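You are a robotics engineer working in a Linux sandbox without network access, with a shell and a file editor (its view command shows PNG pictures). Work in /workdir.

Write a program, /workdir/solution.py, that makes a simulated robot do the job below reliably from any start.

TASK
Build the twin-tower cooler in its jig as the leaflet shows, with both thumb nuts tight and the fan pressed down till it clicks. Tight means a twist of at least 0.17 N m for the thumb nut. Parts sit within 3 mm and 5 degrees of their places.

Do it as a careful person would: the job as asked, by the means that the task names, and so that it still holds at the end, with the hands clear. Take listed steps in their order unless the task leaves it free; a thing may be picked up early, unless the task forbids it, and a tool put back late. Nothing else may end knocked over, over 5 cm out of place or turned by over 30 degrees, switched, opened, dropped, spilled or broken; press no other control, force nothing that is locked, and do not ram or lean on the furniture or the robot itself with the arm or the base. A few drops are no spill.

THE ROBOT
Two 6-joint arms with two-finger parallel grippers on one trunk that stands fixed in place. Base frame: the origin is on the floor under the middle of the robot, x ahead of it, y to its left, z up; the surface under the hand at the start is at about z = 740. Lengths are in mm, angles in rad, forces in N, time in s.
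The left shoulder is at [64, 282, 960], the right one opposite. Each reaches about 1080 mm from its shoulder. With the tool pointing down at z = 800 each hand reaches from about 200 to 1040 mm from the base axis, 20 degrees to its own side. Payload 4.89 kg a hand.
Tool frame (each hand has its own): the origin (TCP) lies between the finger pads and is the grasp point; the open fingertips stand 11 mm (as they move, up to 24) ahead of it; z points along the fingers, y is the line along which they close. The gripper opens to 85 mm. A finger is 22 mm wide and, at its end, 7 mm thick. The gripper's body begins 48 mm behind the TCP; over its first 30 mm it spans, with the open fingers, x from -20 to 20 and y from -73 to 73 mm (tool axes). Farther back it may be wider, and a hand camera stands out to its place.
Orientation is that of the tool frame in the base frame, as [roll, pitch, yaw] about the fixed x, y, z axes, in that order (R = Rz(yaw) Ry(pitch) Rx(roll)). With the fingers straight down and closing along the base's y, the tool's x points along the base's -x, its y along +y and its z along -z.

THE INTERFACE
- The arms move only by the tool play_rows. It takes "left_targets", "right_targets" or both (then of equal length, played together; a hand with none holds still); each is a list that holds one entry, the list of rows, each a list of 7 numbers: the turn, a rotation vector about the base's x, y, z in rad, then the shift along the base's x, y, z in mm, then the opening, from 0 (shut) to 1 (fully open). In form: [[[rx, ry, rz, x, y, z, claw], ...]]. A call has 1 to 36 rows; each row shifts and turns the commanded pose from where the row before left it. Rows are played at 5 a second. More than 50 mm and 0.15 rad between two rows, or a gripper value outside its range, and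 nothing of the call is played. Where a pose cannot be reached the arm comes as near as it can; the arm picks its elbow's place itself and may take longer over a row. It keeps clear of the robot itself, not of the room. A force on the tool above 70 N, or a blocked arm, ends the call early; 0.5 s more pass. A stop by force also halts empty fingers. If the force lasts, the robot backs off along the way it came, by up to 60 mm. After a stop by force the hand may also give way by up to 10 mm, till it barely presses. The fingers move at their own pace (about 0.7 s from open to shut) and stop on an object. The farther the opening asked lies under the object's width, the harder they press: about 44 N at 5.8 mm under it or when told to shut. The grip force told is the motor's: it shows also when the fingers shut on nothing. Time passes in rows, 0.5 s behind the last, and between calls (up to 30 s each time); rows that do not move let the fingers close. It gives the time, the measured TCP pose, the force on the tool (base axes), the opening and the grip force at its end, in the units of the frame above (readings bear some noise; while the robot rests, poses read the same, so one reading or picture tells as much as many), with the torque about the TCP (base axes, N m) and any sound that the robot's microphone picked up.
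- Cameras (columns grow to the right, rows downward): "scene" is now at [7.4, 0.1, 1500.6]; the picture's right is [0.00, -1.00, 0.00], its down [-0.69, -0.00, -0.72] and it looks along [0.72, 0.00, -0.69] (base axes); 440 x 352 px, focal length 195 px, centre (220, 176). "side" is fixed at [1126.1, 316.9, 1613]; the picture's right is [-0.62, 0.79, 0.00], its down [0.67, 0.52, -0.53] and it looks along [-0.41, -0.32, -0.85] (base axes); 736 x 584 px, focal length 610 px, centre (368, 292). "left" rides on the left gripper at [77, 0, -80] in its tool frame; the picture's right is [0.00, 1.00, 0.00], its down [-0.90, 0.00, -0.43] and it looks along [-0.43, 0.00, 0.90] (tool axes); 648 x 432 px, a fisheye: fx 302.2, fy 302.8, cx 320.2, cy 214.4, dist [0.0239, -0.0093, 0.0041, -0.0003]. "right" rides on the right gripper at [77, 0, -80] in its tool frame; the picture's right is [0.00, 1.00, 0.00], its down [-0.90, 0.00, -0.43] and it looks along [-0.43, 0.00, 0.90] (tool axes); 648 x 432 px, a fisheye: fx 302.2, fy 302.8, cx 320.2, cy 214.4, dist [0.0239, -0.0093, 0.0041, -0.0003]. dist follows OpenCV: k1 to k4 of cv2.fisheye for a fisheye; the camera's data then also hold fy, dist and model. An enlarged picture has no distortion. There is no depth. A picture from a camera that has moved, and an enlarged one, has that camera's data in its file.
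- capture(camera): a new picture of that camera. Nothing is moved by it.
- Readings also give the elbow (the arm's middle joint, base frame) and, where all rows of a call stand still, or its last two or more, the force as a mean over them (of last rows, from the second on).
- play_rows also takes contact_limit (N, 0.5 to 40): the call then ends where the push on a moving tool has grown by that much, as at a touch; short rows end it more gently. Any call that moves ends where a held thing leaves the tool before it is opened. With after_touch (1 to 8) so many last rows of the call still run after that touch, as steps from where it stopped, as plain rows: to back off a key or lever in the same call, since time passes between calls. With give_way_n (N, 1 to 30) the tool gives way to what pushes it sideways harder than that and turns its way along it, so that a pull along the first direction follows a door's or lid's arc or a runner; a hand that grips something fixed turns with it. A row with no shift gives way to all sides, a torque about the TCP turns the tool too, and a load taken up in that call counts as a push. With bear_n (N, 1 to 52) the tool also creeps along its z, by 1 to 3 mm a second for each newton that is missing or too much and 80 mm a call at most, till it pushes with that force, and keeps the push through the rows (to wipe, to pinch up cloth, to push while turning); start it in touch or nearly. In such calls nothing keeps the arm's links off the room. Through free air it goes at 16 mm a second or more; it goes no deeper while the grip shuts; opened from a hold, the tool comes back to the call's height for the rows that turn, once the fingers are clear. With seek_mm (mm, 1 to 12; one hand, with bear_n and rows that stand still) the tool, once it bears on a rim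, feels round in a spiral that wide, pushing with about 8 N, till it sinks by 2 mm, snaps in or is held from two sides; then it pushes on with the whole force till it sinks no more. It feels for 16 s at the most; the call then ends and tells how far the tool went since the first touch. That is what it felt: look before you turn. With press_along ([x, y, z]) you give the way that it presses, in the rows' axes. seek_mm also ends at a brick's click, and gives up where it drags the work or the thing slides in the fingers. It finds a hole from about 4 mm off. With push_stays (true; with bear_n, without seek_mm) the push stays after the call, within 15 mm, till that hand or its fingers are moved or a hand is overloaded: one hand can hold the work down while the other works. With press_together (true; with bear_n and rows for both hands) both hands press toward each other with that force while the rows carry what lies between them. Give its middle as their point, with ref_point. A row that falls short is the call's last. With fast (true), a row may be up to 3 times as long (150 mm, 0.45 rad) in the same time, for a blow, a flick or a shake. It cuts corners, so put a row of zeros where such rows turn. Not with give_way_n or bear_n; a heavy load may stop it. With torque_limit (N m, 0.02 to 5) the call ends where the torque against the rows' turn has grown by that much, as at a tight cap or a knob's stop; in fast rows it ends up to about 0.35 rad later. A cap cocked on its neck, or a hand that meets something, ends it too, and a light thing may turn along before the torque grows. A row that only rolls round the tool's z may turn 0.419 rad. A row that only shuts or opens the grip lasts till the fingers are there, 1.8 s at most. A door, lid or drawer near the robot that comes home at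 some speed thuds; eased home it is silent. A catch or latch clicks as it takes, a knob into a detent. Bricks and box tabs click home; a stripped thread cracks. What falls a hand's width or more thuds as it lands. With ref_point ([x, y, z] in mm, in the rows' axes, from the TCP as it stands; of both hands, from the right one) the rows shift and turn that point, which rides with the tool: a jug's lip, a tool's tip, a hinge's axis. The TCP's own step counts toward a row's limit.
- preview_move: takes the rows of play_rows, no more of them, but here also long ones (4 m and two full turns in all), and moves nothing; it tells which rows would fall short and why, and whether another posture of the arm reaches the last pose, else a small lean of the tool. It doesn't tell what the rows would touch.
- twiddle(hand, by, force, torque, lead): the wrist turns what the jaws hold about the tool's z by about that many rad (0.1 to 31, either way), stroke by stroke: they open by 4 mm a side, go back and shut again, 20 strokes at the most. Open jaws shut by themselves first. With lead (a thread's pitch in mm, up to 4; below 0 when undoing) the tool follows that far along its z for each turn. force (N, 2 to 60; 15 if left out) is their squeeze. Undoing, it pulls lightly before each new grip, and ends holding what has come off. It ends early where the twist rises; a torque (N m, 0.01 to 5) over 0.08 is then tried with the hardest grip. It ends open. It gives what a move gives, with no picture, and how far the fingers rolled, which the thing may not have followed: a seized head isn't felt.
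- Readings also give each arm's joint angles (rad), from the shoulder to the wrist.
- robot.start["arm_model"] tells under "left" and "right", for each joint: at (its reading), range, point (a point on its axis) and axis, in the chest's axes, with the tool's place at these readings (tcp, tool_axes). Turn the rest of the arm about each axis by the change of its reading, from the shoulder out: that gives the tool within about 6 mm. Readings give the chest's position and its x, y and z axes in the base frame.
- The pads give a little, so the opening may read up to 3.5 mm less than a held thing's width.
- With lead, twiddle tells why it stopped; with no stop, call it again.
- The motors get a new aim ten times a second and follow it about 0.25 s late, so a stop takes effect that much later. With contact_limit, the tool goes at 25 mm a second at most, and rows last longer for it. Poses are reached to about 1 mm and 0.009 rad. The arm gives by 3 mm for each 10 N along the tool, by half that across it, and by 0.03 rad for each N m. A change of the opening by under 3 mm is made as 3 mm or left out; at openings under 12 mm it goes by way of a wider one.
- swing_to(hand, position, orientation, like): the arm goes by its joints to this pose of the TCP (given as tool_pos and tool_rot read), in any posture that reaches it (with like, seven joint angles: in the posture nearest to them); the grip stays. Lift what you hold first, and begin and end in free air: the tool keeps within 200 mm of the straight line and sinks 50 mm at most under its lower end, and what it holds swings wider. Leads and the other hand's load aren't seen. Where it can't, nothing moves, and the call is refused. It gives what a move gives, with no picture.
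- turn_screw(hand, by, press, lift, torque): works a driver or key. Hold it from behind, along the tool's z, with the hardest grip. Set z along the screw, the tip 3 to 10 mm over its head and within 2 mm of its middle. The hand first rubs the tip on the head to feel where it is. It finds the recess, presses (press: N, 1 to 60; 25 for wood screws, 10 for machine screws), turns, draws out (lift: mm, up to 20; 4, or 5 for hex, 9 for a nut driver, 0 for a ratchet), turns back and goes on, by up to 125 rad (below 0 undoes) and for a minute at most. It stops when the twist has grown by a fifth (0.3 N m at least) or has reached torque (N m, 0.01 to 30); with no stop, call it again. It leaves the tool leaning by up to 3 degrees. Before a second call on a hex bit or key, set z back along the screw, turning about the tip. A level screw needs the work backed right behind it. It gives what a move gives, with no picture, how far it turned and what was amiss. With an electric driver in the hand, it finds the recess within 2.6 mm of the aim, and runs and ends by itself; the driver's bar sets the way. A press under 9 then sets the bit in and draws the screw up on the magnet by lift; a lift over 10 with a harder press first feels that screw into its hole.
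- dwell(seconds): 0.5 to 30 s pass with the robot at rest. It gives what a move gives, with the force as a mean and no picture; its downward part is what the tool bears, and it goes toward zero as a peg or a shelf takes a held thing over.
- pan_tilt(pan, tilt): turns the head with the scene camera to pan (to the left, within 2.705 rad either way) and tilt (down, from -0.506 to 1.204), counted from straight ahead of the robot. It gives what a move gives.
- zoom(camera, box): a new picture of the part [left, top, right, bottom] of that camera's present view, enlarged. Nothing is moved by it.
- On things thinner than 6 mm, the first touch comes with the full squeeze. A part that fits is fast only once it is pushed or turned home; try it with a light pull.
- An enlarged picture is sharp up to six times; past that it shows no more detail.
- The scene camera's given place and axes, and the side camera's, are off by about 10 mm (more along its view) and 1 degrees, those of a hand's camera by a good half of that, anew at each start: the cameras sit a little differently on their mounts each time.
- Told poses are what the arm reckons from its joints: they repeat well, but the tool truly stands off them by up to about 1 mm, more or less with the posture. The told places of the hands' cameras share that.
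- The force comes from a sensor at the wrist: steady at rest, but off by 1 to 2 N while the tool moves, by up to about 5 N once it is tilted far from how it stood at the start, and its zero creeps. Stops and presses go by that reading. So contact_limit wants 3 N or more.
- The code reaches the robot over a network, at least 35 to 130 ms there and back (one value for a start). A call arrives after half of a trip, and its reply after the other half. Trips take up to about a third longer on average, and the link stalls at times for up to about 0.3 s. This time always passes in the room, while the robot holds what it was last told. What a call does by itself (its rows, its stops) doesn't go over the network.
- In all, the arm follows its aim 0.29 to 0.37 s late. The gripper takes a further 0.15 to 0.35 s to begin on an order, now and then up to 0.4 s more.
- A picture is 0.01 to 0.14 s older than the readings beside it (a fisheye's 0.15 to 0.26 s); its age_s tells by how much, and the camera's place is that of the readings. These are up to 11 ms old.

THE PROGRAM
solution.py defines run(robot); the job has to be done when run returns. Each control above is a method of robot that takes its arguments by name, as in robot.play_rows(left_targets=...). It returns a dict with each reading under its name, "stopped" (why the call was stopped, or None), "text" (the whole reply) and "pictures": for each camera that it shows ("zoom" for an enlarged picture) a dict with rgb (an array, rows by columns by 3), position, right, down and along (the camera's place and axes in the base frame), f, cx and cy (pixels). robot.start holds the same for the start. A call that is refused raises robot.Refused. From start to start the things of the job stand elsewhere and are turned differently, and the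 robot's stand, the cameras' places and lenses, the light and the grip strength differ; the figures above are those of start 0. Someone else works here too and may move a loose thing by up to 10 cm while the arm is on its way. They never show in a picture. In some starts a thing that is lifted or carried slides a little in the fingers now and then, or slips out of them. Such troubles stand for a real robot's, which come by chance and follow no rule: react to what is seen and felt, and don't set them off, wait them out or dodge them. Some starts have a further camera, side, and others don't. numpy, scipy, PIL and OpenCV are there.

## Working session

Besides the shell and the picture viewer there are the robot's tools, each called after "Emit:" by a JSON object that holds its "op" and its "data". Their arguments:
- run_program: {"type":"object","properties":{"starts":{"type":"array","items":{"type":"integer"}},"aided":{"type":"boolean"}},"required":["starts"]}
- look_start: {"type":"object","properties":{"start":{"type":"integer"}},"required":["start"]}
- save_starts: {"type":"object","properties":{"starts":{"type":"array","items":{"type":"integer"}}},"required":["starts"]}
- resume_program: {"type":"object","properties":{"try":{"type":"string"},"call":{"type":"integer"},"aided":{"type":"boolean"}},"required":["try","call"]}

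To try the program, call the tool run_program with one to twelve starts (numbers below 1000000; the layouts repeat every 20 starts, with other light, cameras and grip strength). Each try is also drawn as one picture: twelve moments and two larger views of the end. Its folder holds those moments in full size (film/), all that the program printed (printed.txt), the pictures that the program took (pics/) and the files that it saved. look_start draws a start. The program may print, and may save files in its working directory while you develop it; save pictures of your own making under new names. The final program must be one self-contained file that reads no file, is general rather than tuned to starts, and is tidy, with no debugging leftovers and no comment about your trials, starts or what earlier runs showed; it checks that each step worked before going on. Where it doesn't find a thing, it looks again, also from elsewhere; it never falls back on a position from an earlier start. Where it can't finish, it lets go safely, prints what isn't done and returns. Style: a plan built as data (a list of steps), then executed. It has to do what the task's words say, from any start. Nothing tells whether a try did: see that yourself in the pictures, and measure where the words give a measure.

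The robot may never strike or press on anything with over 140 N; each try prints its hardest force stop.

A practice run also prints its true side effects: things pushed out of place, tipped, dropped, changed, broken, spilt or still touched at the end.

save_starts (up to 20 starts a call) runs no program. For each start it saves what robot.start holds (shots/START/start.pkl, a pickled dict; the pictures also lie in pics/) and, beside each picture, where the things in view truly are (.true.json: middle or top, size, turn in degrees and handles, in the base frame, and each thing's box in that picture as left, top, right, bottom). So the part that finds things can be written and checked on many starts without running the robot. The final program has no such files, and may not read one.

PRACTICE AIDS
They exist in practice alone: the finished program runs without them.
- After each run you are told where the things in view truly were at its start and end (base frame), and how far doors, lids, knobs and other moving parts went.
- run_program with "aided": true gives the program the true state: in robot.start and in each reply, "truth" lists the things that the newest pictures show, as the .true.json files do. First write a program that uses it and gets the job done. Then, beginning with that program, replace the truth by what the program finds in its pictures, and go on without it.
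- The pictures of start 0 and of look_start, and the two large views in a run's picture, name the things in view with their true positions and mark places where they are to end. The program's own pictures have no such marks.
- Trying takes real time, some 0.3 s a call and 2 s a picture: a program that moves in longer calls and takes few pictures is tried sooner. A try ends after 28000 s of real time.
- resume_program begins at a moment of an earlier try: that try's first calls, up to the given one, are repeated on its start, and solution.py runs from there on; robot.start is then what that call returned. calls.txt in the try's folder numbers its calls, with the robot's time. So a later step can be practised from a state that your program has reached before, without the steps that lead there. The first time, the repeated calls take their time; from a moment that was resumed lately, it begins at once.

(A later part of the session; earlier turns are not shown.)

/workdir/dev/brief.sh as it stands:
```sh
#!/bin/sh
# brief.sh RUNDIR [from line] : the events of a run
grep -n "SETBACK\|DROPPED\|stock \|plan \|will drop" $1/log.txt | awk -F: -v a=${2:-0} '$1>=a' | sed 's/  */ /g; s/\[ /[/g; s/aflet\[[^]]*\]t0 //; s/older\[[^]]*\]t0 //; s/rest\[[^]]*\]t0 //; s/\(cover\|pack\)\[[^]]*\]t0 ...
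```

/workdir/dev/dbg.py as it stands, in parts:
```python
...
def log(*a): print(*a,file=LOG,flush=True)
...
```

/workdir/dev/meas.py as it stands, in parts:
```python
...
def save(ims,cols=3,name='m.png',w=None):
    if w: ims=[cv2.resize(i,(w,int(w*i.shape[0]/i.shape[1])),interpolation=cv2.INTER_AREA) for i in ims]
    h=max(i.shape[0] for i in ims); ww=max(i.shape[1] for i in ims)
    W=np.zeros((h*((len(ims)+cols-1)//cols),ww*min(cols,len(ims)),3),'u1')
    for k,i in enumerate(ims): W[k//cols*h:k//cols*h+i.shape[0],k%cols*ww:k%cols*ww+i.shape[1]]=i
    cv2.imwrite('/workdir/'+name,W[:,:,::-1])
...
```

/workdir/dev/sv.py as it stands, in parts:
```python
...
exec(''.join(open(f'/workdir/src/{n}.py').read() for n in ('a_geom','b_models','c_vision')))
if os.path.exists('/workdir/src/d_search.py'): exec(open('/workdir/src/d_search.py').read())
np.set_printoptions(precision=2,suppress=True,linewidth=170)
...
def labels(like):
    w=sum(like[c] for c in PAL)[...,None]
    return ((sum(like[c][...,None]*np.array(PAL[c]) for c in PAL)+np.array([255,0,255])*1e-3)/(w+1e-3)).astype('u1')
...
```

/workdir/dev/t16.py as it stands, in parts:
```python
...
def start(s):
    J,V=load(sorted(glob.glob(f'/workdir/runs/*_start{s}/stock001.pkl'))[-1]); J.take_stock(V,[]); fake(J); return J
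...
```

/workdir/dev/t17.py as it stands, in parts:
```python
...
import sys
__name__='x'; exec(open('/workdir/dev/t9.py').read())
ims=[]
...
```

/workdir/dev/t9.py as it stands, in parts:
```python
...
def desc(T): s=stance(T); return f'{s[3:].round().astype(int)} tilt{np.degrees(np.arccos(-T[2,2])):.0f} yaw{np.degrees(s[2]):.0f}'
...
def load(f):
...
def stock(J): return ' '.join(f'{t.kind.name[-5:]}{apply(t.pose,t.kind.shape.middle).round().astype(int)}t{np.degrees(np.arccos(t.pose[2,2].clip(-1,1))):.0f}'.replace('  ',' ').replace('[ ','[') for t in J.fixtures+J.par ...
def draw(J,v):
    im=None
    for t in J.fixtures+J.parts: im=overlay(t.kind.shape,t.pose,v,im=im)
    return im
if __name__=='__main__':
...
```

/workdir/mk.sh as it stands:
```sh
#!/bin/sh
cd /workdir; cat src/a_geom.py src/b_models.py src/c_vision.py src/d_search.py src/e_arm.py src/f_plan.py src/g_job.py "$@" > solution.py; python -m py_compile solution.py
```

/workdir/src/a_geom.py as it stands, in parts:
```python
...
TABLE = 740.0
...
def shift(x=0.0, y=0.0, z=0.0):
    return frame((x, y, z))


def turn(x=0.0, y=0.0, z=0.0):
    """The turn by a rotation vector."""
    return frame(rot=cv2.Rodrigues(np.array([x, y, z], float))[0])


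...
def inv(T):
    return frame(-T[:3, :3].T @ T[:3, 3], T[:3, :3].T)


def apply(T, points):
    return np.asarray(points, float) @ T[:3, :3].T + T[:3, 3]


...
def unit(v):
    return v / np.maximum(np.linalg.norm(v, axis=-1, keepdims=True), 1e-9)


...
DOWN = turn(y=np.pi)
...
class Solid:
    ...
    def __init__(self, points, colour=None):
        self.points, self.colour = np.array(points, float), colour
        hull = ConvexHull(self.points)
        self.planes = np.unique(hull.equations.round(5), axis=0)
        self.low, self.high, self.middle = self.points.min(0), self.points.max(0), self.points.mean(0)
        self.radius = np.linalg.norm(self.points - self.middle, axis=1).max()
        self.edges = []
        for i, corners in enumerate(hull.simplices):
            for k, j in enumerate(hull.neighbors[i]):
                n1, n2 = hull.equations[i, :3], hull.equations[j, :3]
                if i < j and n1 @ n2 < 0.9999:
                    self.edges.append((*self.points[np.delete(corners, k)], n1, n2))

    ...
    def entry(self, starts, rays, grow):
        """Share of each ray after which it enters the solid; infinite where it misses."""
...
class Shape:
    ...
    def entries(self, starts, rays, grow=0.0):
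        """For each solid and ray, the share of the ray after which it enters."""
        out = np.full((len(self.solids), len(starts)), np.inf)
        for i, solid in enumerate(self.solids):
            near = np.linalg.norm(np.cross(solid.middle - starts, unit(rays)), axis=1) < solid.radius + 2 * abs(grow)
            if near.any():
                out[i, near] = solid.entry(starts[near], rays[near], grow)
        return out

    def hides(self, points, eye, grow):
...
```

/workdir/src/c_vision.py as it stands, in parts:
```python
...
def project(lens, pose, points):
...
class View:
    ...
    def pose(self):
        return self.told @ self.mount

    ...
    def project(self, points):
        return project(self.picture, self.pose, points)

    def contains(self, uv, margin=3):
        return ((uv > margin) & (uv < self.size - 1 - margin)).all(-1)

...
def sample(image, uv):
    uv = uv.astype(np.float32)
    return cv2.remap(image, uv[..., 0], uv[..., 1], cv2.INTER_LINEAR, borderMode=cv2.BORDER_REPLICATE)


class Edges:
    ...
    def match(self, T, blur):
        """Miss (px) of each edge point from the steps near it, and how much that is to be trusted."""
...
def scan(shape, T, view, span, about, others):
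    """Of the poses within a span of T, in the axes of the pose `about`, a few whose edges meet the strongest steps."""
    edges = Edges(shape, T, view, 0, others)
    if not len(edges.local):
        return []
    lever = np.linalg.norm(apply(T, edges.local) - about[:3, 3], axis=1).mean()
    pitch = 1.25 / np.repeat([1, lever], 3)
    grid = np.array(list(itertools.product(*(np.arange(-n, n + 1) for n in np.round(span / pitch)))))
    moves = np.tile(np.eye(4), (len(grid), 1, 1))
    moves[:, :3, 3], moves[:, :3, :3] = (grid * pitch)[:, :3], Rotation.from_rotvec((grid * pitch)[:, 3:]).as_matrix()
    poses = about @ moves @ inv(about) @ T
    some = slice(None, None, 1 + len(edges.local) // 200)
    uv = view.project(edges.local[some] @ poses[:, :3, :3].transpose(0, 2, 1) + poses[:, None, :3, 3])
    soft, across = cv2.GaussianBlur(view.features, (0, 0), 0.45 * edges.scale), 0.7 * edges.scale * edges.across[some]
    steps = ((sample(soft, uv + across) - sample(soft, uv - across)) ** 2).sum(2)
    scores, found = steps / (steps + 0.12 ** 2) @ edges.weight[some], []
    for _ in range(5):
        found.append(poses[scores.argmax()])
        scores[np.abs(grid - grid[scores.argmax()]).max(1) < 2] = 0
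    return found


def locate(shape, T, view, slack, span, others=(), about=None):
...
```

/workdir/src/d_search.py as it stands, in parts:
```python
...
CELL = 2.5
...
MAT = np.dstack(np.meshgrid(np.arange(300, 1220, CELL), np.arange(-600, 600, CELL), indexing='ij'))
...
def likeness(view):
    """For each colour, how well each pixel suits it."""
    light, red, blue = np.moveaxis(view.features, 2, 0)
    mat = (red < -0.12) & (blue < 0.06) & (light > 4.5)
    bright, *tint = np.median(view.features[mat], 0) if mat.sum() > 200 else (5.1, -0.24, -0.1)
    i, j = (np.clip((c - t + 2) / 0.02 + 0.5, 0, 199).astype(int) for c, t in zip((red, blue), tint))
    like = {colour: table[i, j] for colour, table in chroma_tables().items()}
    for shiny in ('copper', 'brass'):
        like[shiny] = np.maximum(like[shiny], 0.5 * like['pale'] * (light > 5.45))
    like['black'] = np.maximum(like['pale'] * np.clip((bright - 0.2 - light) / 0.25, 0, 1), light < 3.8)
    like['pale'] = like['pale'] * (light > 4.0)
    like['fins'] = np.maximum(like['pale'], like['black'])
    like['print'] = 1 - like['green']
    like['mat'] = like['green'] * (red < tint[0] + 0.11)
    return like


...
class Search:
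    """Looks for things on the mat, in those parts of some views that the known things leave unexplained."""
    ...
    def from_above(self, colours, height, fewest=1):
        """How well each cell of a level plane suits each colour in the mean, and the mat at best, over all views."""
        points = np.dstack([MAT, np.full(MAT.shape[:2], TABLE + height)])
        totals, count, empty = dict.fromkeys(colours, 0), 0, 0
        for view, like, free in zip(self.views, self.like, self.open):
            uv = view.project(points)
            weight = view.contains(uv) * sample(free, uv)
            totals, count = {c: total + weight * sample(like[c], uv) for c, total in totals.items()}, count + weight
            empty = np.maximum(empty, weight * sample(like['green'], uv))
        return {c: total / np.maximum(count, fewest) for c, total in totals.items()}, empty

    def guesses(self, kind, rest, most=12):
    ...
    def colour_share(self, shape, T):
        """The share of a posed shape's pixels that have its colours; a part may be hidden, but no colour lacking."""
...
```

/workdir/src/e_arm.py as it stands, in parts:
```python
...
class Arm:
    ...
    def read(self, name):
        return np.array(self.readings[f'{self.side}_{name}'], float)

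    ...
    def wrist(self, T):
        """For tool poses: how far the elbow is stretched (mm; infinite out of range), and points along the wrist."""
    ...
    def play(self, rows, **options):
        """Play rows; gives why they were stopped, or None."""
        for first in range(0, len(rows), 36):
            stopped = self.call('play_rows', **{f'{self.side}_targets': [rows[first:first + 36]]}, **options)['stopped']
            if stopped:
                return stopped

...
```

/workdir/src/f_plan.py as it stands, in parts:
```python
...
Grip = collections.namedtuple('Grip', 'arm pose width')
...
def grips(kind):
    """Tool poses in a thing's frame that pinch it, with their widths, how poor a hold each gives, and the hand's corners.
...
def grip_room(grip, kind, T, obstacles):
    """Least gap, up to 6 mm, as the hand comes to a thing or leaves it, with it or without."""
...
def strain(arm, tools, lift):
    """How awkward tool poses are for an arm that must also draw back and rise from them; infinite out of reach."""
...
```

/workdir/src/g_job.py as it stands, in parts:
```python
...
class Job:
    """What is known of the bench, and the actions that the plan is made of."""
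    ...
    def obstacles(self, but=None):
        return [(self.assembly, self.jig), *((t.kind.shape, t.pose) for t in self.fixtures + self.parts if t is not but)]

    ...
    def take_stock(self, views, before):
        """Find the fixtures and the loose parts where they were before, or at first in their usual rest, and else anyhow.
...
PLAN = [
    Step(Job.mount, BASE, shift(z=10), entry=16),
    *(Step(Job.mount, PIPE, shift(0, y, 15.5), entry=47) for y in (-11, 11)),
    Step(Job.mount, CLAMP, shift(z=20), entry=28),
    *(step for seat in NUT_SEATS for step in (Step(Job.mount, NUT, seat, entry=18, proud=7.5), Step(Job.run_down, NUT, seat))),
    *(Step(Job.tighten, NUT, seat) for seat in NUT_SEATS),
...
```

```bash
cd /workdir; cat > dev/t18.py <<'E'
# which grips have room where a part lies: t18.py STOCKPKL kind   (uses the 'before' poses of the NEXT stock or replays)
import sys
__name__='x'; exec(open('/workdir/dev/t9.py').read())
for f,name in zip(sys.argv[1::2],sys.argv[2::2]):
    J,V=load(f); t=time.time(); miss=J.take_stock(V,list(J.parts)); print(f,stock(J),miss,round(time.time()-t))
    pickle.dump(dict(jig=J.jig,built=[PLAN.index(s) for s in J.built],parts=[(t.kind.name,t.pose) for t in J.parts],fixtures=[(t.kind.name,t.pose) for t in J.fixtures],bare=J.bare),open('/workdir/dev/case_'+f.split('start')[1].replace('/stock','_'),'wb'))
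    for p in [p for p in J.parts if name in p.kind.name]:
        poses,widths,costs,hands=grips(p.kind); n=0; ok=[]
        for T,w,c in zip(poses,widths,costs):
            s=min(strain(a,(p.pose@T)[None],60)[0] for a in J.arms)
            if np.isfinite(s) and s<12:
                n+=1; g=grip_room(Grip(J.arms[0],T,w),p.kind,p.pose,J.obstacles(p))
                if g>=1: ok.append((s+c,w,g,desc(p.pose@T)))
        print(p.kind.name,len(poses),'reach',n,'room',len(ok)); [print('   ',round(o[0],1),o[1],round(o[2],1),o[3]) for o in sorted(ok)[:4]]
E
ls runs/019_start20[0457]/stock*|tr '\n' ' '; timeout 560 python dev/t18.py runs/019_start200/stock009.pkl base runs/019_start205/stock0$(ls runs/019_start205/stock* | tail -1 | sed 's/.*stock0//') pipe runs/019_start207/stock0$(ls runs/019_start207/stock* | tail -1 | sed 's/.*stock0//') nut runs/019_start204/stock006.pkl base
```

```text
runs/019_start200/stock001.pkl runs/019_start200/stock005.pkl runs/019_start200/stock006.pkl runs/019_start200/stock009.pkl runs/019_start200/stock010.pkl runs/019_start200/stock011.pkl runs/019_start200/stock012.pkl runs/019_start200/stock013.pkl runs/019_start204/stock001.pkl runs/019_start204/stock003.pkl runs/019_start204/stock004.pkl runs/019_start204/stock005.pkl runs/019_start204/stock006.pkl runs/019_start204/stock027.pkl runs/019_start204/stock028.pkl runs/019_start204/stock032.pkl runs/019_start204/stock033.pkl runs/019_start204/stock035.pkl runs/019_start204/stock036.pkl runs/019_start204/stock037.pkl runs/019_start204/stock038.pkl runs/019_start204/stock039.pkl runs/019_start204/stock040.pkl runs/019_start204/stock041.pkl runs/019_start205/stock001.pkl runs/019_start205/stock003.pkl runs/019_start205/stock004.pkl runs/019_start205/stock009.pkl runs/019_start205/stock010.pkl runs/019_start205/stock011.pkl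 runs/019_start205/stock020.pkl runs/019_start205/stock021.pkl runs/019_start205/stock029.pkl runs/019_start205/stock030.pkl runs/019_start205/stock039.pkl runs/019_start205/stock040.pkl runs/019_start205/stock049.pkl runs/019_start205/stock050.pkl runs/019_start205/stock051.pkl runs/019_start205/stock052.pkl runs/019_start205/stock053.pkl runs/019_start205/stock054.pkl runs/019_start207/stock001.pkl runs/019_start207/stock010.pkl runs/019_start207/stock011.pkl runs/019_start207/stock012.pkl runs/019_start207/stock017.pkl runs/019_start207/stock018.pkl runs/019_start207/stock023.pkl runs/019_start207/stock024.pkl runs/019_start207/stock030.pkl runs/019_start207/stock031.pkl runs/019_start207/stock032.pkl runs/019_start207/stock033.pkl runs/019_start207/stock034.pkl runs/019_start200/stock009.pkl aflet[1123  47 874]t0 older[902 272 760]t0  rest[717 168 752]t0  pipe[858 272 802]t1  pipe[924 272 801]t0 fan[678 310 759]t90 cover[858 -347 747]t0 cover[777 -224 747]t0  pack[867 -122 755]t0  pack[988 -232 755]t0  pack[966 -12 755]t0  pack[653 -183 755]t0  base[779 70 758]t156 b nut[641 -260 751]t0 b nut[643 -364 751]t0 block[680 -68 749]t0 ([array([680.04, -68.33, 749.45])], False) 21
grooved base 1382 reach 86 room 20
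    2.1 36 2.1 [749  63 774] tilt23 yaw2
    2.2 36 2.7 [745  62 775] tilt24 yaw-1
    2.3 36 5.9 [749  61 778] tilt23 yaw2
    2.5 36 5.2 [744  61 778] tilt24 yaw-1
runs/019_start205/stock054.pkl aflet[1029 165 871]t0 older[818 350 759]t0  rest[645 350 752]t0  pipe[741 194 772]t109 fan[618 417 759]t90 cover[614 -33 746]t0 cover[696 -188 747]t0  pack[751 -10 754]t0  pack[939 -132 754]t0  pack[741 -101 755]t0  pack[851 -140 754]t0 block[585 115 749]t0 b nut[622 220 751]t0 b nut[855 38 750]t0 ([], False) 3
heat pipe 2180 reach 226 room 39
    1.3 8 6.0 [732 244 790] tilt17 yaw-23
    1.5 8 6.0 [731 243 794] tilt17 yaw-23
    1.8 8 1.9 [697 161 771] tilt17 yaw-23
    1.8 8 6.0 [731 243 797] tilt17 yaw-23
runs/019_start207/stock034.pkl aflet[922 86 874]t0 older[696 342 760]t0  rest[537 371 752]t0 fan[446 368 761]t87 cover[442 85 747]t0 cover[740 -67 748]t0  pack[457 -11 756]t0  pack[545 -155 756]t0  pack[647 -215 756]t0  pack[657 -90 755]t0 b nut[702 101 752]t90 ([], False) 2
thumb nut 1728 reach 264 room 0
runs/019_start204/stock006.pkl aflet[1130  56 874]t0 older[850 235 760]t0  rest[676 230 752]t0  pipe[871 237 802]t0  pipe[805 230 802]t0 fan[651 175 769]t82 cover[766 -438 747]t0 cover[770 -321 747]t0  pack[933 -115 754]t0  pack[804 -165 754]t0  pack[644 -183 755]t0  pack[994 -253 755]t0 block[676 48 750]t0 b nut[924 -43 750]t0 b nut[976 -26 750]t0  base[752  6 751]t128 ([array([752.25,   5.71, 751.26])], False) 56
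grooved base 1382 reach 278 room 0
```

```bash
cd /workdir; ls runs/019_start212/stock* | tr '\n' ' '; sh dev/brief.sh runs/019_start212 0 330 | head -14; cat > dev/t19.py <<'E'
# crops round a point in all views: t19.py STOCKPKL x y z [half mm]
import sys
__name__='x'; exec(open('/workdir/dev/t9.py').read())
J,V=load(sys.argv[1]); p=np.array(sys.argv[2:5],float); r=float(sys.argv[5]) if sys.argv[5:] else 70; ims=[]; labs=[]
for v in V:
    c=v.project(p)
    if not v.contains(c): continue
    h=int(np.linalg.norm(v.project(p+r*v.pose[:3,0])-c)); c=c.astype(int)
    for im,L in ((np.ascontiguousarray(v.picture['rgb']),ims),(labels(likeness(v)),labs)):
        L.append(cv2.resize(cv2.copyMakeBorder(im,h*2,h*2,h*2,h*2,0)[c[1]+h:c[1]+3*h,c[0]+h:c[0]+3*h],(200,200)))
n=min(8,len(ims)); save(ims[-n:]+labs[-n:],n,w=200)
E
python dev/t19.py $(ls runs/019_start212/stock* | tail -1) 401 147 752
```

```text
runs/019_start212/stock001.pkl runs/019_start212/stock002.pkl runs/019_start212/stock006.pkl runs/019_start212/stock007.pkl runs/019_start212/stock008.pkl runs/019_start212/stock009.pkl runs/019_start212/stock010.pkl runs/019_start212/stock011.pkl runs/019_start212/stock012.pkl runs/019_start212/stock013.pkl runs/019_start212/stock014.pkl runs/019_start212/stock015.pkl runs/019_start212/stock016.pkl runs/019_start212/stock017.pkl runs/019_start212/stock018.pkl runs/019_start212/stock019.pkl 1:will drop [(0, 'grooved base'), (2, 'heat pipe'), (3, 'clamp block'), (14, 'tower cover'), (15, 'tower cover')]
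33: stock pipe[703 199 802]t0 fan[525 144 776]t88 block[474 12 749]t0 base[415 152 755]t0 b nut[433 -180 751]t0 b nut[553 -49 751]t0 DOUBTS [] MISSING 193s
48: stock pipe[703 199 802]t0 pipe[645 229 800]t1 fan[525 144 776]t89 block[474 13 750]t0 base[415 151 755]t0 b nut[433 -180 751]t0 b nut[553 -49 751]t0 DOUBTS [] 352s
51: plan thumb nut left w23.6 from [553 -49 769] [0 0 -9] to [505 -217.5 769.3] [0 0 0] final=True 6.0s
68: plan grooved base left w72 from [415 151 768] [0 0 -0] to [630.6 0.6 777.7] [0 0 -90] final=True 3.0s
79:!! DROPPED at row 3
80:!! SETBACK test drop
96: stock pipe[703 199 803]t0 block[475 12 749]t0 b nut[434 -180 751]t0 b nut[503 -219 751]t0 fan[525 133 772]t102 base[642 227 771]t60 DOUBTS [array([642., 242., 806]), array([525., 133., 772]), array([642., 227., 771])] MISSING 275s
121: stock pipe[703 199 802]t0 pipe[644 229 802]t0 block[474 13 750]t0 b nut[434 -180 751]t0 b nut[503 -219 751]t0 fan[526 133 773]t102 base[402 148 751]t128 DOUBTS [array([526., 133., 773]), array([402., 148., 751])] 285s
126: stock pipe[703 199 802]t0 pipe[644 229 802]t0 block[474 13 750]t0 b nut[434 -180 751]t0 b nut[503 -219 751]t0 fan[526 133 773]t102 base[402 148 751]t128 DOUBTS [array([526., 133., 773]), array([402., 148., 751])] 236s
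128: plan grooved base right w10 from [398 172 779] [-33 -24 70] to [496.8 -349.2 786.6] [0 0 -30] final=False 2.0s
133:!! SETBACK the right arm did not get there (None)
150: stock pipe[703 199 802]t1 fan[526 133 773]t102 block[475 12 750]t0 b nut[434 -180 752]t0 b nut[503 -219 751]t0 pipe[645 230 801]t1 DOUBTS [array([645., 230., 801]), array([409., 145., 758])] MISSING 74s
172: stock pipe[703 199 803]t0 pipe[644 229 802]t0 fan[525 133 773]t102 block[475 13 750]t0 b nut[434 -180 751]t0 b nut[503 -219 750]t0 DOUBTS [array([407., 146., 758])] MISSING 86s
```

View /workdir/m.png

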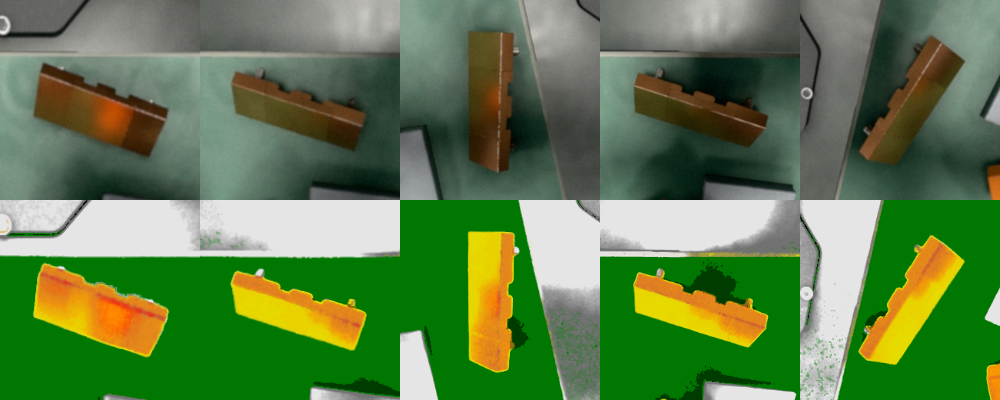

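```bash
cd /workdir; cat > dev/t20.py <<'E'
# profile: t20.py STOCKPKL
import sys, cProfile, pstats, resource
__name__='x'; exec(open('/workdir/dev/t9.py').read())
J,V=load(sys.argv[1]); print(len(V),'views',V[0].size,'rss',resource.getrusage(0).ru_maxrss//1024)
pr=cProfile.Profile(); pr.enable(); r=J.take_stock(V,list(J.parts)); pr.disable(); print(stock(J),r,'rss',resource.getrusage(0).ru_maxrss//1024)
import io; s=io.StringIO(); pstats.Stats(pr,stream=s).sort_stats('cumtime').print_stats(26); print('\n'.join(l[:130] for l in s.getvalue().split('\n')[6:]))
E
python dev/t20.py runs/019_start212/stock001.pkl;  python dev/t20.py runs/019_start212/stock007.pkl; nproc; python -c "import cv2;print(cv2.getNumThreads())"; env | grep -i thread
```

```text
14 views [648 648] rss 200
aflet[926 41 872]t0 older[683 209 760]t0  rest[500 182 752]t0  pipe[703 199 802]t0 fan[525 144 776]t88 cover[574 -148 747]t0 cover[743 -115 747]t0  pack[736 -276 756]t0  pack[453 -113 754]t0  pack[601 -267 755]t0  pack[760 70 755]t0 block[474 12 749]t0  base[415 152 755]t0 b nut[433 -180 751]t0 b nut[553 -49 751]t0 ([array([629.65, 243.11, 803.12])], True) rss 456
        1    0.001    0.001   49.675   49.675 <string>:324(take_stock)
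       28    0.000    0.000   34.187    1.221 <string>:246(best)
       94    0.007    0.000   33.395    0.355 <string>:230(at_rest)
      134    0.006    0.000   27.809    0.208 <string>:217(refined)
      321    0.826    0.003   27.684    0.086 <string>:453(fit)
65418/6254    0.017    0.000   25.607    0.004 {built-in method builtins.max}
      202    0.000    0.000   24.574    0.122 <string>:235(<genexpr>)
     4392    0.029    0.000   19.473    0.004 <string>:465(<genexpr>)
     3429    2.399    0.001   19.442    0.006 <string>:401(__init__)
        1    0.000    0.000   14.659   14.659 <string>:340(anyhow)
        1    0.001    0.001   14.659   14.659 <string>:239(anyhow)
    14790    0.106    0.000   11.958    0.001 <string>:189(hides)
    14800    1.323    0.000   11.851    0.001 <string>:180(entries)
        1    1.008    1.008   11.244   11.244 <string>:157(tumbles)
     3429    0.139    0.000    9.451    0.003 <string>:384(clear)
       42    0.255    0.006    8.860    0.211 <string>:129(from_above)
       10    0.166    0.017    7.315    0.732 <string>:140(guesses)
   540152    6.826    0.000    6.826    0.000 {method 'reduce' of 'numpy.ufunc' objects}
    58528    0.061    0.000    5.519    0.000 <string>:378(project)
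    58528    3.275    0.000    5.347    0.000 <string>:348(project)
      432    0.006    0.000    4.229    0.010 <string>:95(correlate)
      432    4.179    0.010    4.179    0.010 {filter2D}
      201    3.022    0.015    3.781    0.019 <string>:169(score)



28 views [648 648] rss 285
aflet[926 41 873]t0 older[684 209 760]t0  rest[500 182 752]t0  pipe[703 199 802]t0  pipe[644 229 802]t0 cover[574 -148 746]t0 cover[743 -114 745]t0  pack[736 -275 756]t0  pack[601 -267 755]t0  pack[453 -113 754]t0  pack[760 70 755]t0 block[474 13 750]t0 b nut[434 -180 751]t0 b nut[503 -219 751]t0 fan[526 133 773]t102  base[402 148 751]t128 ([array([525.57, 132.8 , 772.59]), array([401.66, 147.79, 750.68])], False) rss 723
        1    0.001    0.001  130.473  130.473 <string>:324(take_stock)
        2    0.000    0.000  115.701   57.851 <string>:340(anyhow)
        2    0.003    0.002  115.701   57.851 <string>:239(anyhow)
       94    0.012    0.000   81.735    0.870 <string>:217(refined)
      257    1.824    0.007   81.556    0.317 <string>:453(fit)
     9090    0.066    0.000   63.219    0.007 <string>:465(<genexpr>)
     8319    6.398    0.001   63.146    0.008 <string>:401(__init__)
    57057    0.390    0.000   42.579    0.001 <string>:189(hides)
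    57063    4.411    0.000   42.041    0.001 <string>:180(entries)
       31    0.006    0.000   41.013    1.323 <string>:230(at_rest)
       47    0.000    0.000   38.872    0.827 <string>:243(<genexpr>)
     8319    0.563    0.000   38.135    0.005 <string>:384(clear)
        2    2.226    1.113   35.278   17.639 <string>:157(tumbles)
       68    0.884    0.013   28.332    0.417 <string>:129(from_above)
158342/124063    0.037    0.000   19.011    0.000 {built-in method builtins.max}
  1810330   18.148    0.000   18.148    0.000 {method 'reduce' of 'numpy.ufunc' objects}
       50    0.000    0.000   17.721    0.354 <string>:235(<genexpr>)
   123707    0.139    0.000   15.455    0.000 <string>:378(project)
   123707    9.467    0.000   15.058    0.000 <string>:348(project)
       29    0.000    0.000   13.378    0.461 <string>:246(best)
    48216    0.134    0.000   12.243    0.000 <string>:393(sample)
       25    0.000    0.000   11.736    0.469 <string>:224(at_hints)
    48216   11.156    0.000   11.156    0.000 {remap}



2
2
```

```bash
cd /workdir; cp -r src src_019; python - <<'E'
import re
p='src/a_geom.py'; s=open(p).read()
s=s.replace('''        out = np.full((len(self.solids), len(starts)), np.inf)
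        for i, solid in enumerate(self.solids):
            near = np.linalg.norm(np.cross(solid.middle - starts, unit(rays)), axis=1) < solid.radius + 2 * abs(grow)
            if near.any():
                out[i, near] = solid.entry(starts[near], rays[near], grow)
        return out
''','''        out, ways = np.full((len(self.solids), len(starts)), np.inf), unit(rays)
        ahead = self.middles @ ways.T - (starts * ways).sum(1)
        squared = (self.middles ** 2).sum(1)[:, None] - 2 * self.middles @ starts.T + (starts ** 2).sum(1)
        reach = self.radii[:, None] + 2 * abs(grow)
        near = (squared - ahead ** 2 < reach ** 2) & (ahead > -reach)
        for i in np.flatnonzero(near.any(1)):
            out[i, near[i]] = self.solids[i].entry(starts[near[i]], rays[near[i]], grow)
        return out
''')
s=s.replace('''        self.radius = np.linalg.norm(self.points - self.middle, axis=1).max()
        rows = []
''','''        self.radius = np.linalg.norm(self.points - self.middle, axis=1).max()
        self.middles, self.radii = np.array([s.middle for s in solids]), np.array([s.radius for s in solids])
        rows = []
''')
open(p,'w').write(s)

p='src/c_vision.py'; s=open(p).read()
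s=s.replace('''    uv = view.project(edges.local[some] @ poses[:, :3, :3].transpose(0, 2, 1) + poses[:, None, :3, 3])
    soft, across = cv2.GaussianBlur(view.features, (0, 0), 0.45 * edges.scale), 0.7 * edges.scale * edges.across[some]
    steps = ((sample(soft, uv + across) - sample(soft, uv - across)) ** 2).sum(2)
    scores, found = steps / (steps + 0.12 ** 2) @ edges.weight[some], []
''','''    soft, across = cv2.GaussianBlur(view.features, (0, 0), 0.45 * edges.scale), 0.7 * edges.scale * edges.across[some]

    def score(batch):
        uv = view.project(edges.local[some] @ batch[:, :3, :3].transpose(0, 2, 1) + batch[:, None, :3, 3])
        steps = ((sample(soft, uv + across) - sample(soft, uv - across)) ** 2).sum(2)
        return steps / (steps + 0.12 ** 2) @ edges.weight[some]

    scores, found = np.hstack([score(batch) for batch in np.array_split(poses, 1 + len(poses) // 500)]), []
''')
s=s.replace('''    def contains(self, uv, margin=3):''','''    def on_level(self, image, corner, cell, shape):
        """An image of this view as it falls on a level grid of cells, with rows along x; zero outside the picture."""
        f, cx, cy = (self.picture[key] for key in ('f', 'cx', 'cy'))
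        grid = np.array([(0, cell, 0, 0), (cell, 0, 0, 0), (*corner, 1)]).T
        warp = np.array([(f, 0, cx - 0.5), (0, f, cy - 0.5), (0, 0, 1)]) @ inv(self.pose)[:3] @ grid
        return cv2.warpPerspective(image, warp, shape[::-1], flags=cv2.INTER_LINEAR | cv2.WARP_INVERSE_MAP)

    def contains(self, uv, margin=3):''')
open(p,'w').write(s)

p='src/d_search.py'; s=open(p).read()
s=s.replace('''        points = np.dstack([MAT, np.full(MAT.shape[:2], TABLE + height)])
        totals, count, empty = dict.fromkeys(colours, 0), 0, 0
        for view, like, free in zip(self.views, self.like, self.open):
            uv = view.project(points)
            weight = view.contains(uv) * sample(free, uv)
            totals, count = {c: total + weight * sample(like[c], uv) for c, total in totals.items()}, count + weight
            empty = np.maximum(empty, weight * sample(like['green'], uv))
        return {c: total / np.maximum(count, fewest) for c, total in totals.items()}, empty
''','''        grid, totals, empty = ((*MAT[0, 0], TABLE + height), CELL, MAT.shape[:2]), 0, 0
        for view, like, free in zip(self.views, self.like, self.open):
            layers = view.on_level(cv2.merge([free, *(free * like[c] for c in ('green', *colours))]), *grid)
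            totals, empty = totals + layers, np.maximum(empty, layers[..., 1])
        return {c: totals[..., 2 + n] / np.maximum(totals[..., 0], fewest) for n, c in enumerate(colours)}, empty
''')
s=s.replace('''    for shiny in ('copper', 'brass'):
''','''    like['copper'] = np.maximum(like['copper'], 0.8 * like['brass'])
    for shiny in ('copper', 'brass'):
''')
s=s.replace("    return like\n","    return {colour: np.float32(image) for colour, image in like.items()}\n")
open(p,'w').write(s)
E
python dev/t20.py runs/019_start212/stock001.pkl | head -16;  python dev/t20.py runs/019_start212/stock007.pkl
```

```text
14 views [648 648] rss 200
aflet[926 41 872]t0 older[683 209 760]t0  rest[500 182 752]t0  pipe[703 199 802]t0  pipe[645 230 799]t1 fan[525 144 776]t88 cover[574 -148 747]t0 cover[743 -115 747]t0  pack[736 -276 756]t0  pack[453 -113 754]t0  pack[601 -267 755]t0  pack[760 70 755]t0 block[474 12 749]t0  base[415 152 755]t0 b nut[433 -180 751]t0 b nut[553 -49 751]t0 ([], False) rss 366
        1    0.001    0.001   23.222   23.222 <string>:324(take_stock)
       26    0.000    0.000   22.730    0.874 <string>:244(best)
       96    0.006    0.000   21.052    0.219 <string>:228(at_rest)
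62478/2805    0.014    0.000   16.321    0.006 {built-in method builtins.max}
      127    0.006    0.000   15.993    0.126 <string>:215(refined)
      298    0.702    0.002   15.879    0.053 <string>:463(fit)
      208    0.001    0.000   15.284    0.073 <string>:233(<genexpr>)
     4164    0.019    0.000    8.788    0.002 <string>:475(<genexpr>)
     3270    1.990    0.001    8.768    0.003 <string>:411(__init__)
        9    0.146    0.016    4.577    0.509 <string>:138(guesses)
      360    0.005    0.000    3.443    0.010 <string>:96(correlate)
      360    3.403    0.009    3.403    0.009 {filter2D}
   269259    3.065    0.000    3.065    0.000 {method 'reduce' of 'numpy.ufunc' objects}
    39096    0.216    0.000    2.770    0.000 <string>:454(jacobian)
28 views [648 648] rss 285
aflet[926 41 873]t0 older[684 209 760]t0  rest[500 182 752]t0  pipe[703 199 802]t0  pipe[644 229 802]t0 cover[574 -148 746]t0 cover[743 -114 745]t0  pack[736 -275 756]t0  pack[601 -267 755]t0  pack[453 -113 754]t0  pack[760 70 755]t0 block[474 13 750]t0 b nut[434 -180 751]t0 b nut[503 -219 751]t0 fan[526 133 773]t102  base[402 148 751]t128 ([array([525.57, 132.8 , 772.59]), array([401.66, 147.79, 750.68])], False) rss 720
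        1    0.001    0.001   75.997   75.997 <string>:324(take_stock)
        2    0.000    0.000   64.857   32.428 <string>:340(anyhow)
        2    0.004    0.002   64.857   32.428 <string>:237(anyhow)
      122    0.014    0.000   50.296    0.412 <string>:215(refined)
      327    2.001    0.006   50.073    0.153 <string>:463(fit)
     9999    0.061    0.000   30.151    0.003 <string>:475(<genexpr>)
     9018    6.422    0.001   30.083    0.003 <string>:411(__init__)
       45    0.007    0.000   25.049    0.557 <string>:228(at_rest)
       61    0.000    0.000   24.396    0.400 <string>:241(<genexpr>)
        2    2.113    1.057   14.868    7.434 <string>:155(tumbles)
169815/130436    0.039    0.000   12.674    0.000 {built-in method builtins.max}
       78    0.000    0.000   11.029    0.141 <string>:233(<genexpr>)
       29    0.000    0.000   10.328    0.356 <string>:244(best)
    57366    0.385    0.000    9.592    0.000 <string>:192(hides)
    57372    2.947    0.000    9.048    0.000 <string>:181(entries)
       25    0.000    0.000    8.297    0.332 <string>:222(at_hints)
   106944    0.629    0.000    7.959    0.000 <string>:454(jacobian)
   830323    7.897    0.000    7.897    0.000 {method 'reduce' of 'numpy.ufunc' objects}
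     9018    0.487    0.000    7.401    0.001 <string>:394(clear)
      402    5.655    0.014    7.232    0.018 <string>:167(score)
        6    0.119    0.020    5.848    0.975 <string>:138(guesses)
    56442    2.049    0.000    5.822    0.000 <string>:445(match)
       68    0.914    0.013    5.708    0.084 <string>:130(from_above)
      450    0.006    0.000    4.741    0.011 <string>:96(correlate)
      450    4.708    0.010    4.708    0.010 {filter2D}
```

```bash
cd /workdir; sed -n 127,134p runs/019_start212/log.txt | cut -c1-260; grep -n -B4 "did not get there (None)" runs/019_start216/log.txt | cut -c1-260;  grep -n -B4 "did not get there (None)" runs/018_start135/log.txt | cut -c1-260 | head -12; python - <<'E'
import pickle
S=pickle.load(open('/workdir/shots/0/start.pkl','rb'))
print(S['arm_model']['right'])
E
```

```text
> mount grooved base
  plan grooved base right w10 from [398. 172. 779.] [-33. -24.  70.] to [ 496.8 -349.2  786.6] [  0.   0. -30.] final=False 2.0s
> pick grooved base
  [474.1] l play n=15  -> [ 399.7  519.9 1099.3] [-0.  -0.1 -0.3] F[ 0.2 -0.8 -0.1] M0.01 w84.0 g0.1  
  [480.3] r play n=23  -> [362.5 166.8 847.5] [-31.8 -23.4  68.3] F[-0.8  0.5  0.6] M0.01 w20.5 g0.0  {'right hand out of reach, approached as far as the arm can': 'row 20 (row 20: the arm would meet the other arm; short by 17.0 mm and 0.035 rad)'}
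  [481.5] r play n=5  -> [363.  166.6 847.7] [-31.8 -23.4  68.3] F[-0.9  0.5  0.7] M0.0 w20.5 g0.1  {'right hand out of reach, approached as far as the arm can': 'row 1 (row 1: the arm would meet the other arm; short by 9.0 mm and 0.017 rad)'}
!! SETBACK the right arm did not get there (None)
> recover
273-  plan thumb nut right w23.6 from [ 891. -145.  773.] [-23.  12.  87.] to [680.6  -0.  770.4] [ -0. -45.   0.] final=False 4.0s
274-> pick thumb nut
275-  [834.2] r play n=25  -> [ 893.8 -170.1  927.2] [ -6.7   3.2 -28. ] F[-0.9 -0.9 -0.5] M0.01 w33.7 g0.2  {'right hand out of reach, approached as far as the arm can': 'row 8 (row 8: joint 3 at its end (1 is at the shoulder); short by 7.0 mm and 0.14 rad)'}
276-  [836.0] r play n=17  -> [ 889.9 -162.8  910.1] [-9.4  4.2 -8.7] F[-0.9 -0.7  0.5] M0.02 w33.7 g0.1  {'right hand out of reach, approached as far as the arm can': 'row 3 (row 3: joint 3 at its end (1 is at the shoulder); short by 4.0 mm and 0.07 rad)'}
277:!! SETBACK the right arm did not get there (None)
--
696-    locate inspect fan q=0.74 [0.74, 0.74, 0.74, 0.75, 0.73, 0.69] moved [-0.4 -0.3 -0.3] [-0.   0.   0.5] pic 76 0.2s
697-> press fan
698-  [2003.6] r play n=27  -> [827.4 -25.2 928. ] [19.4 18.6 -5.1] F[ 0.  -0.9 -1. ] M-0.05 w0.0 g31.7  {'right hand out of reach, approached as far as the arm can': 'row 12 (row 12: joint 3 at its end (1 is at the shoulder); short by 3.0 mm and 0.07 rad)'}
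699-  [2004.7] r play n=15  -> [825.6 -24.6 929. ] [18.8 17.7 -1.8] F[ 0.3 -0.9 -1.2] M-0.03 w0.0 g30.9  {'right hand out of reach, approached as far as the arm can': 'row 1 (row 1: joint 3 at its end (1 is at the shoulder); short by 2.0 mm and 0.07 rad)'}
700:!! SETBACK the right arm did not get there (None)
443-  plan fan right w26 from [462. 365. 774.] [ -3. -45.  -7.] to [730.3  85.1 879.9] [ 35.  35. -85.] final=True 0.5s
444-> pick fan
445-  [968.0] r play n=16  -> [445.9 344.9 838.7] [ -2.7 -41.2  -6.1] F[-1.  -1.2 -2.7] M0.18 w36.0 g0.1  {'right hand out of reach, approached as far as the arm can': 'row 13 (row 13: the arm would meet the other arm; short by 38.0 mm and 0.07 rad)'}
446-  [968.9] r play n=7  -> [446.1 344.7 839. ] [ -2.6 -41.2  -6.2] F[-0.8 -0.6 -2.4] M0.13 w36.0 g0.0  {'right hand out of reach, approached as far as the arm can': 'row 1 (row 1: the arm would meet the other arm; short by 9.0 mm and 0.017 rad)'}
447:!! SETBACK the right arm did not get there (None)
--
466-  plan fan right w26 from [462. 365. 774.] [ -3. -45.  -7.] to [730.3  85.1 879.9] [ 35.  35. -85.] final=True 0.3s
467-> pick fan
468-  [1011.1] r play n=19  -> [429.5 318.6 845.1] [ -2.7 -40.3  -6.2] F[-0.6 -0.5 -2.4] M0.13 w36.0 g0.0  {'right hand out of reach, approached as far as the arm can': 'row 15 (row 15: the arm would meet the other arm; short by 22.0 mm and 0.035 rad)'}
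469-  [1011.9] r play n=9  -> [430.  318.3 845.5] [ -2.6 -40.4  -6.2] F[-1.  -1.  -2.6] M0.18 w36.0 g0.1  {'right hand out of reach, approached as far as the arm can': 'row 1 (row 1: the arm would meet the other arm; short by 9.0 mm and 0.017 rad)'}
470:!! SETBACK the right arm did not get there (None)
--
{'at': [0.04381, 0.18518, 0.0, 1.73468, 1.92056, 1.57027, 0.04451], 'range': [[-2.96706, 2.96706], [-1.65806, 1.95477], [0.0, 0.0], [0.03491, 2.86234], [-1.15192, 4.76475], [-2.96706, 2.96706], [-3.05433, 3.05433]], 'point': [[60.0, -420.0, 0.0], [54.0, -282.1, 0.0], [54.0, -282.1, 0.0], [137.9, -409.6, 417.7], [505.9, -393.4, 283.7], [500.3, -266.5, 283.7], [600.3, -262.1, 183.7]], 'axis': [[0.0, 0.0, 1.0], [-0.0439, 0.999, 0.0], [0.0, 0.0, 0.0], [-0.0439, 0.999, 0.0], [0.0439, -0.999, 0.0], [-0.999, -0.0439, -0.0008], [0.0007, 0.0006, -1.0]], 'slides': [False, False, False, False, False, False, False], 'tcp': [600.4, -262.0, 41.7], 'tool_axes': [[-1.0, 0.0007, -0.0007], [0.0007, 1.0, 0.0006], [0.0007, 0.0006, -1.0]]}
```

```bash
cd /workdir; cat > dev/missing.py <<'E'
import sys,glob,re
for d in sys.argv[1:]:
    L=[l for l in open(d+'/log.txt') if l.startswith('  stock')]; F=sorted(glob.glob(d+'/stock*.pkl'))
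    print(d[-8:],' '.join(f[-7:-4]+('M' if 'MISSING' in l else '') for f,l in zip(F,L)))
E
python dev/missing.py runs/019_start*; cat > dev/t21.py <<'E'
# candidates of one kind with their scores: t21.py STOCKPKL kind
import sys
__name__='x'; exec(open('/workdir/dev/t9.py').read())
_best=Search.best
def best(self,kind,cands,count,least):
    pool=list(cands)
    if sys.argv[2] in kind.name:
        R=sorted(((q*self.colour_share(kind.shape,T),q,T) for q,T in pool),key=first,reverse=True)
        print(' ',kind.name,least,len(pool),*[f'{apply(T,kind.shape.middle).round().astype(int)} t{np.degrees(np.arccos(T[2,2].clip(-1,1))):.0f} q{q:.2f} s{s:.2f};' for s,q,T in R[:4]])
    return _best(self,kind,pool,count,least)
Search.best=best
for f in [sys.argv[1]]+sys.argv[3:]:
    J,V=load(f); t=time.time(); r=J.take_stock(V,list(J.parts)); print(f[-22:],len(V),'views',[d.round() for d in r[0]],'MISSING'*r[1],round(time.time()-t))
E
(python dev/t21.py runs/019_start212/stock009.pkl base runs/019_start212/stock012.pkl > /tmp/a.txt &  python dev/t21.py runs/019_start204/stock032.pkl base runs/019_start204/stock033.pkl > /tmp/b.txt; wait); cat /tmp/a.txt /tmp/b.txt
```

```text
start200 001 005 006 009 010 011 012 013
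start201 001 011 012 022 023 046 047
start203 001 009 010
start204 001 003 004M 005 006 027 028 032M 033 035 036M 037M 038 039M 040M 041M
start205 001 003 004 009 010M 011 020 021 029 030 039 040 049 050 051 052 053 054
start207 001 010 011M 012 017 018 023 024 030 031 032 033 034
start208 001 006 007 012 013
start212 001M 002 006M 007 008 009M 010M 011M 012M 013M 014M 015M 016M 017M 018M 019M
start213 001 003 004 006 007 012 013 020 021
start216 001 011M 012 025 026 027 028 046 047 058 059 072 073 077
start218 001 008 009 016M 017 018 026 027 034 035
start219 001
  grooved base 0.44 0
  grooved base 0.33 41 [402 148 751] t128 q0.78 s0.58; [401 148 751] t127 q0.75 s0.57; [401 148 751] t127 q0.75 s0.57; [ 880 -543  768] t109 q0.56 s0.39;
_start212/stock009.pkl 8 views [array([402., 148., 751.])]  15
  grooved base 0.44 0
  grooved base 0.33 38 [402 148 751] t128 q0.75 s0.59; [401 148 751] t127 q0.73 s0.57; [401 148 751] t127 q0.73 s0.57; [398 137 751] t128 q0.42 s0.27;
_start212/stock012.pkl 25 views [array([402., 148., 751.])]  24
  grooved base 0.44 1 [752   5 750] t128 q0.66 s0.58;
_start204/stock032.pkl 8 views [array([653., -68., 749.])]  14
  grooved base 0.44 1 [752   6 751] t128 q0.66 s0.56;
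_start204/stock033.pkl 25 views [array([653., -68., 749.])]  43
```

```bash
cd /workdir; for x in "204 4" "205 5" "207 3" "216 2" "218 4"; do set -- $x; grep "^  stock" runs/019_start$1/log.txt | sed -n "$2p" | sed 's/  */ /g; s/\[ /[/g; s/\(cover\|pack\)\[[^]]*\]t0 //g' | cut -c70-400; grep "DROPPED\|> insert" runs/019_start$1/log.txt | grep -B1 DROPPED | grep insert | tr '\n' ' '; echo; done
(python dev/t21.py runs/019_start204/stock004.pkl e > /tmp/a.txt &  python dev/t21.py runs/019_start205/stock010.pkl pipe > /tmp/b.txt; wait); grep -v "0.44\|0.34" /tmp/a.txt; cat /tmp/b.txt;  (python dev/t21.py runs/019_start207/stock011.pkl " " > /tmp/a.txt &  python dev/t21.py runs/019_start216/stock011.pkl " " runs/019_start218/stock016.pkl > /tmp/b.txt; wait); cat /tmp/a.txt /tmp/b.txt | grep -v " 0.44 \| 0.34 \| 0.33999"
```

```text
pipe[871 237 802]t1 fan[651 175 769]t82 block[676 49 750]t0 b nut[924 -43 750]t0 b nut[976 -26 750]t0 pipe[805 230 802]t1 base[752 6 751]t128 DOUBTS [array([805., 230., 802.]), array([752., 6., 751.])] 484s
> insert grooved base 
 pipe[773 355 802]t1 fan[618 417 759]t90 block[585 114 749]t0 b nut[874 242 750]t0 b nut[855 38 750]t0 DOUBTS [array([752., 188., 761.])] MISSING 115s
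> insert grooved base > insert heat pipe 
an[445 367 761]t87 block[414 207 750]t0 b nut[734 76 751]t0 b nut[747 -144 751]t0 DOUBTS [] MISSING 104s
> insert heat pipe > insert clamp block > insert thumb nut 
fan[681 -458 759]t90 block[692 -157 751]t0 b nut[743 -253 751]t0 b nut[615 -106 751]t0 DOUBTS [array([882., 277., 803.])] MISSING 84s
> insert heat pipe > insert thumb nut > insert fin pack > insert tower cover > insert fan 
 fan[549 398 760]t87 block[533 106 750]t0 b nut[640 -158 750]t0 b nut[594 71 750]t0 DOUBTS [] MISSING 85s
> insert heat pipe > insert heat pipe > insert thumb nut > insert thumb nut 
  leaflet 0.33999999999999997 1 [1130   56  874] t0 q0.71 s0.70;
  pipe holder 0.33999999999999997 1 [849 235 760] t0 q0.75 s0.48;
  fan rest 0.33999999999999997 1 [676 230 752] t0 q0.80 s0.67;
_start204/stock004.pkl 11 views [array([752.,   6., 752.])]  24
  pipe holder 0.33999999999999997 1 [818 349 760] t0 q0.75 s0.62;
  heat pipe 0.44 1 [773 355 801] t1 q0.75 s0.65;
  heat pipe 0.33 13 [749 189 770] t123 q0.67 s0.57; [749 189 770] t123 q0.67 s0.57; [1085 -299  744] t90 q0.39 s0.27; [1085 -298  749] t87 q0.37 s0.26;
_start205/stock010.pkl 11 views [array([749., 189., 770.])]  15
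  heat pipe 0.33 17 [655 366 810] t23 q0.71 s0.59; [937 552 770] t101 q0.36 s0.28; [943 555 744] t90 q0.32 s0.26; [ 965 -387  744] t95 q0.30 s0.17;
_start207/stock011.pkl 11 views [array([655., 366., 810.])]  15
  heat pipe 0.33 14 [896 241 809] t19 q0.68 s0.61; [896 241 809] t19 q0.68 s0.60; [1153  459  744] t90 q0.39 s0.29; [1142  459  744] t90 q0.38 s0.27;
_start216/stock011.pkl 8 views [array([896., 241., 809.])]  12
  heat pipe 0.33 12 [1035  560  744] t90 q0.40 s0.22; [1044 -490  749] t96 q0.35 s0.21; [1038 -494  744] t90 q0.38 s0.15; [1021 -333  797] t47 q0.24 s0.14;
_start218/stock016.pkl 8 views [array([1035.,  560.,  744.])] MISSING 12
```

```bash
cd /workdir; cat > dev/t22.py <<'E'
import sys,re
__name__='x'; exec(open('/workdir/dev/t9.py').read())
J=Job(Rb); print([a.shoulder for a in J.arms])
def dist(arm,T):
    L=arm.wrist(T)[1]; a=np.array([arm.shoulder[0],-arm.shoulder[1]]); b=arm.home[:2,3]*(1,-1)
    P=np.vstack([T[:3,3],L])[:,:2]; t=((P-a)@(b-a)/((b-a)@(b-a))).clip(0,1)
    return np.linalg.norm(P-a-t[:,None]*(b-a),axis=1).round(), L[0].round()
def S(p,r): return shift(*p)@turn(*np.radians(r))@DOWN
for p,r in (((363,166.6,847.7),(-31.8,-23.4,68.3)),((446,344.8,839),(-2.6,-41.2,-6.2)),((430,318,845),(-2.6,-40.4,-6.2))): print('fail',dist(J.arms[1],S(p,r)))
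ok=[]
for f in glob.glob('/workdir/runs/01[89]*/log.txt'):
    for l in open(f):
        m=re.match(r'  \[[\d.]+\] ([lr]) play.*?-> \[(.*?)\] \[(.*?)\]',l)
        if m and 'out of reach' not in l:
            arm=J.arms[m[1]=='r']; T=S(np.array(m[2].split(),float),np.array(m[3].split(),float)); d,c=dist(arm,T); ok.append((d[1:].min(),tuple(d),tuple(c),f[-16:-8]))
for o in sorted(set(ok))[:60:6]: print(np.array(o[1]),np.array(o[2]),o[3])
E
python dev/t22.py
```

```text
[array([ 60.1, 420.1, 960.1]), array([  60.1, -419.9,  960.1])]
fail (array([329., 246., 319., 364., 410.]), array([ 224.,  212., 1041.]))
fail (array([181., 118., 189., 234., 279.]), array([ 288.,  364., 1021.]))
fail (array([202., 140., 212., 257., 301.]), array([ 274.,  337., 1029.]))
[181. 117. 189. 234. 279.] [ 288.  365. 1021.] start135
[202. 140. 212. 256. 301.] [ 275.  337. 1031.] start135
[289. 288. 338. 395. 453.] [ 505. -252. 1023.] start130
[326. 291. 344. 399. 455.] [ 409. -219.  999.] start218
[319. 318. 366. 425. 484.] [ 505. -219. 1056.] start212
[320. 321. 369. 428. 486.] [ 504. -216. 1015.] start132
[334. 334. 378. 438. 497.] [ 525. -210. 1008.] start137
[335. 335. 386. 444. 501.] [ 433. -181. 1075.] start132
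[336. 337. 382. 441. 501.] [ 517. -204. 1010.] start213
[337. 337. 382. 442. 501.] [ 519. -205. 1011.] start133
```

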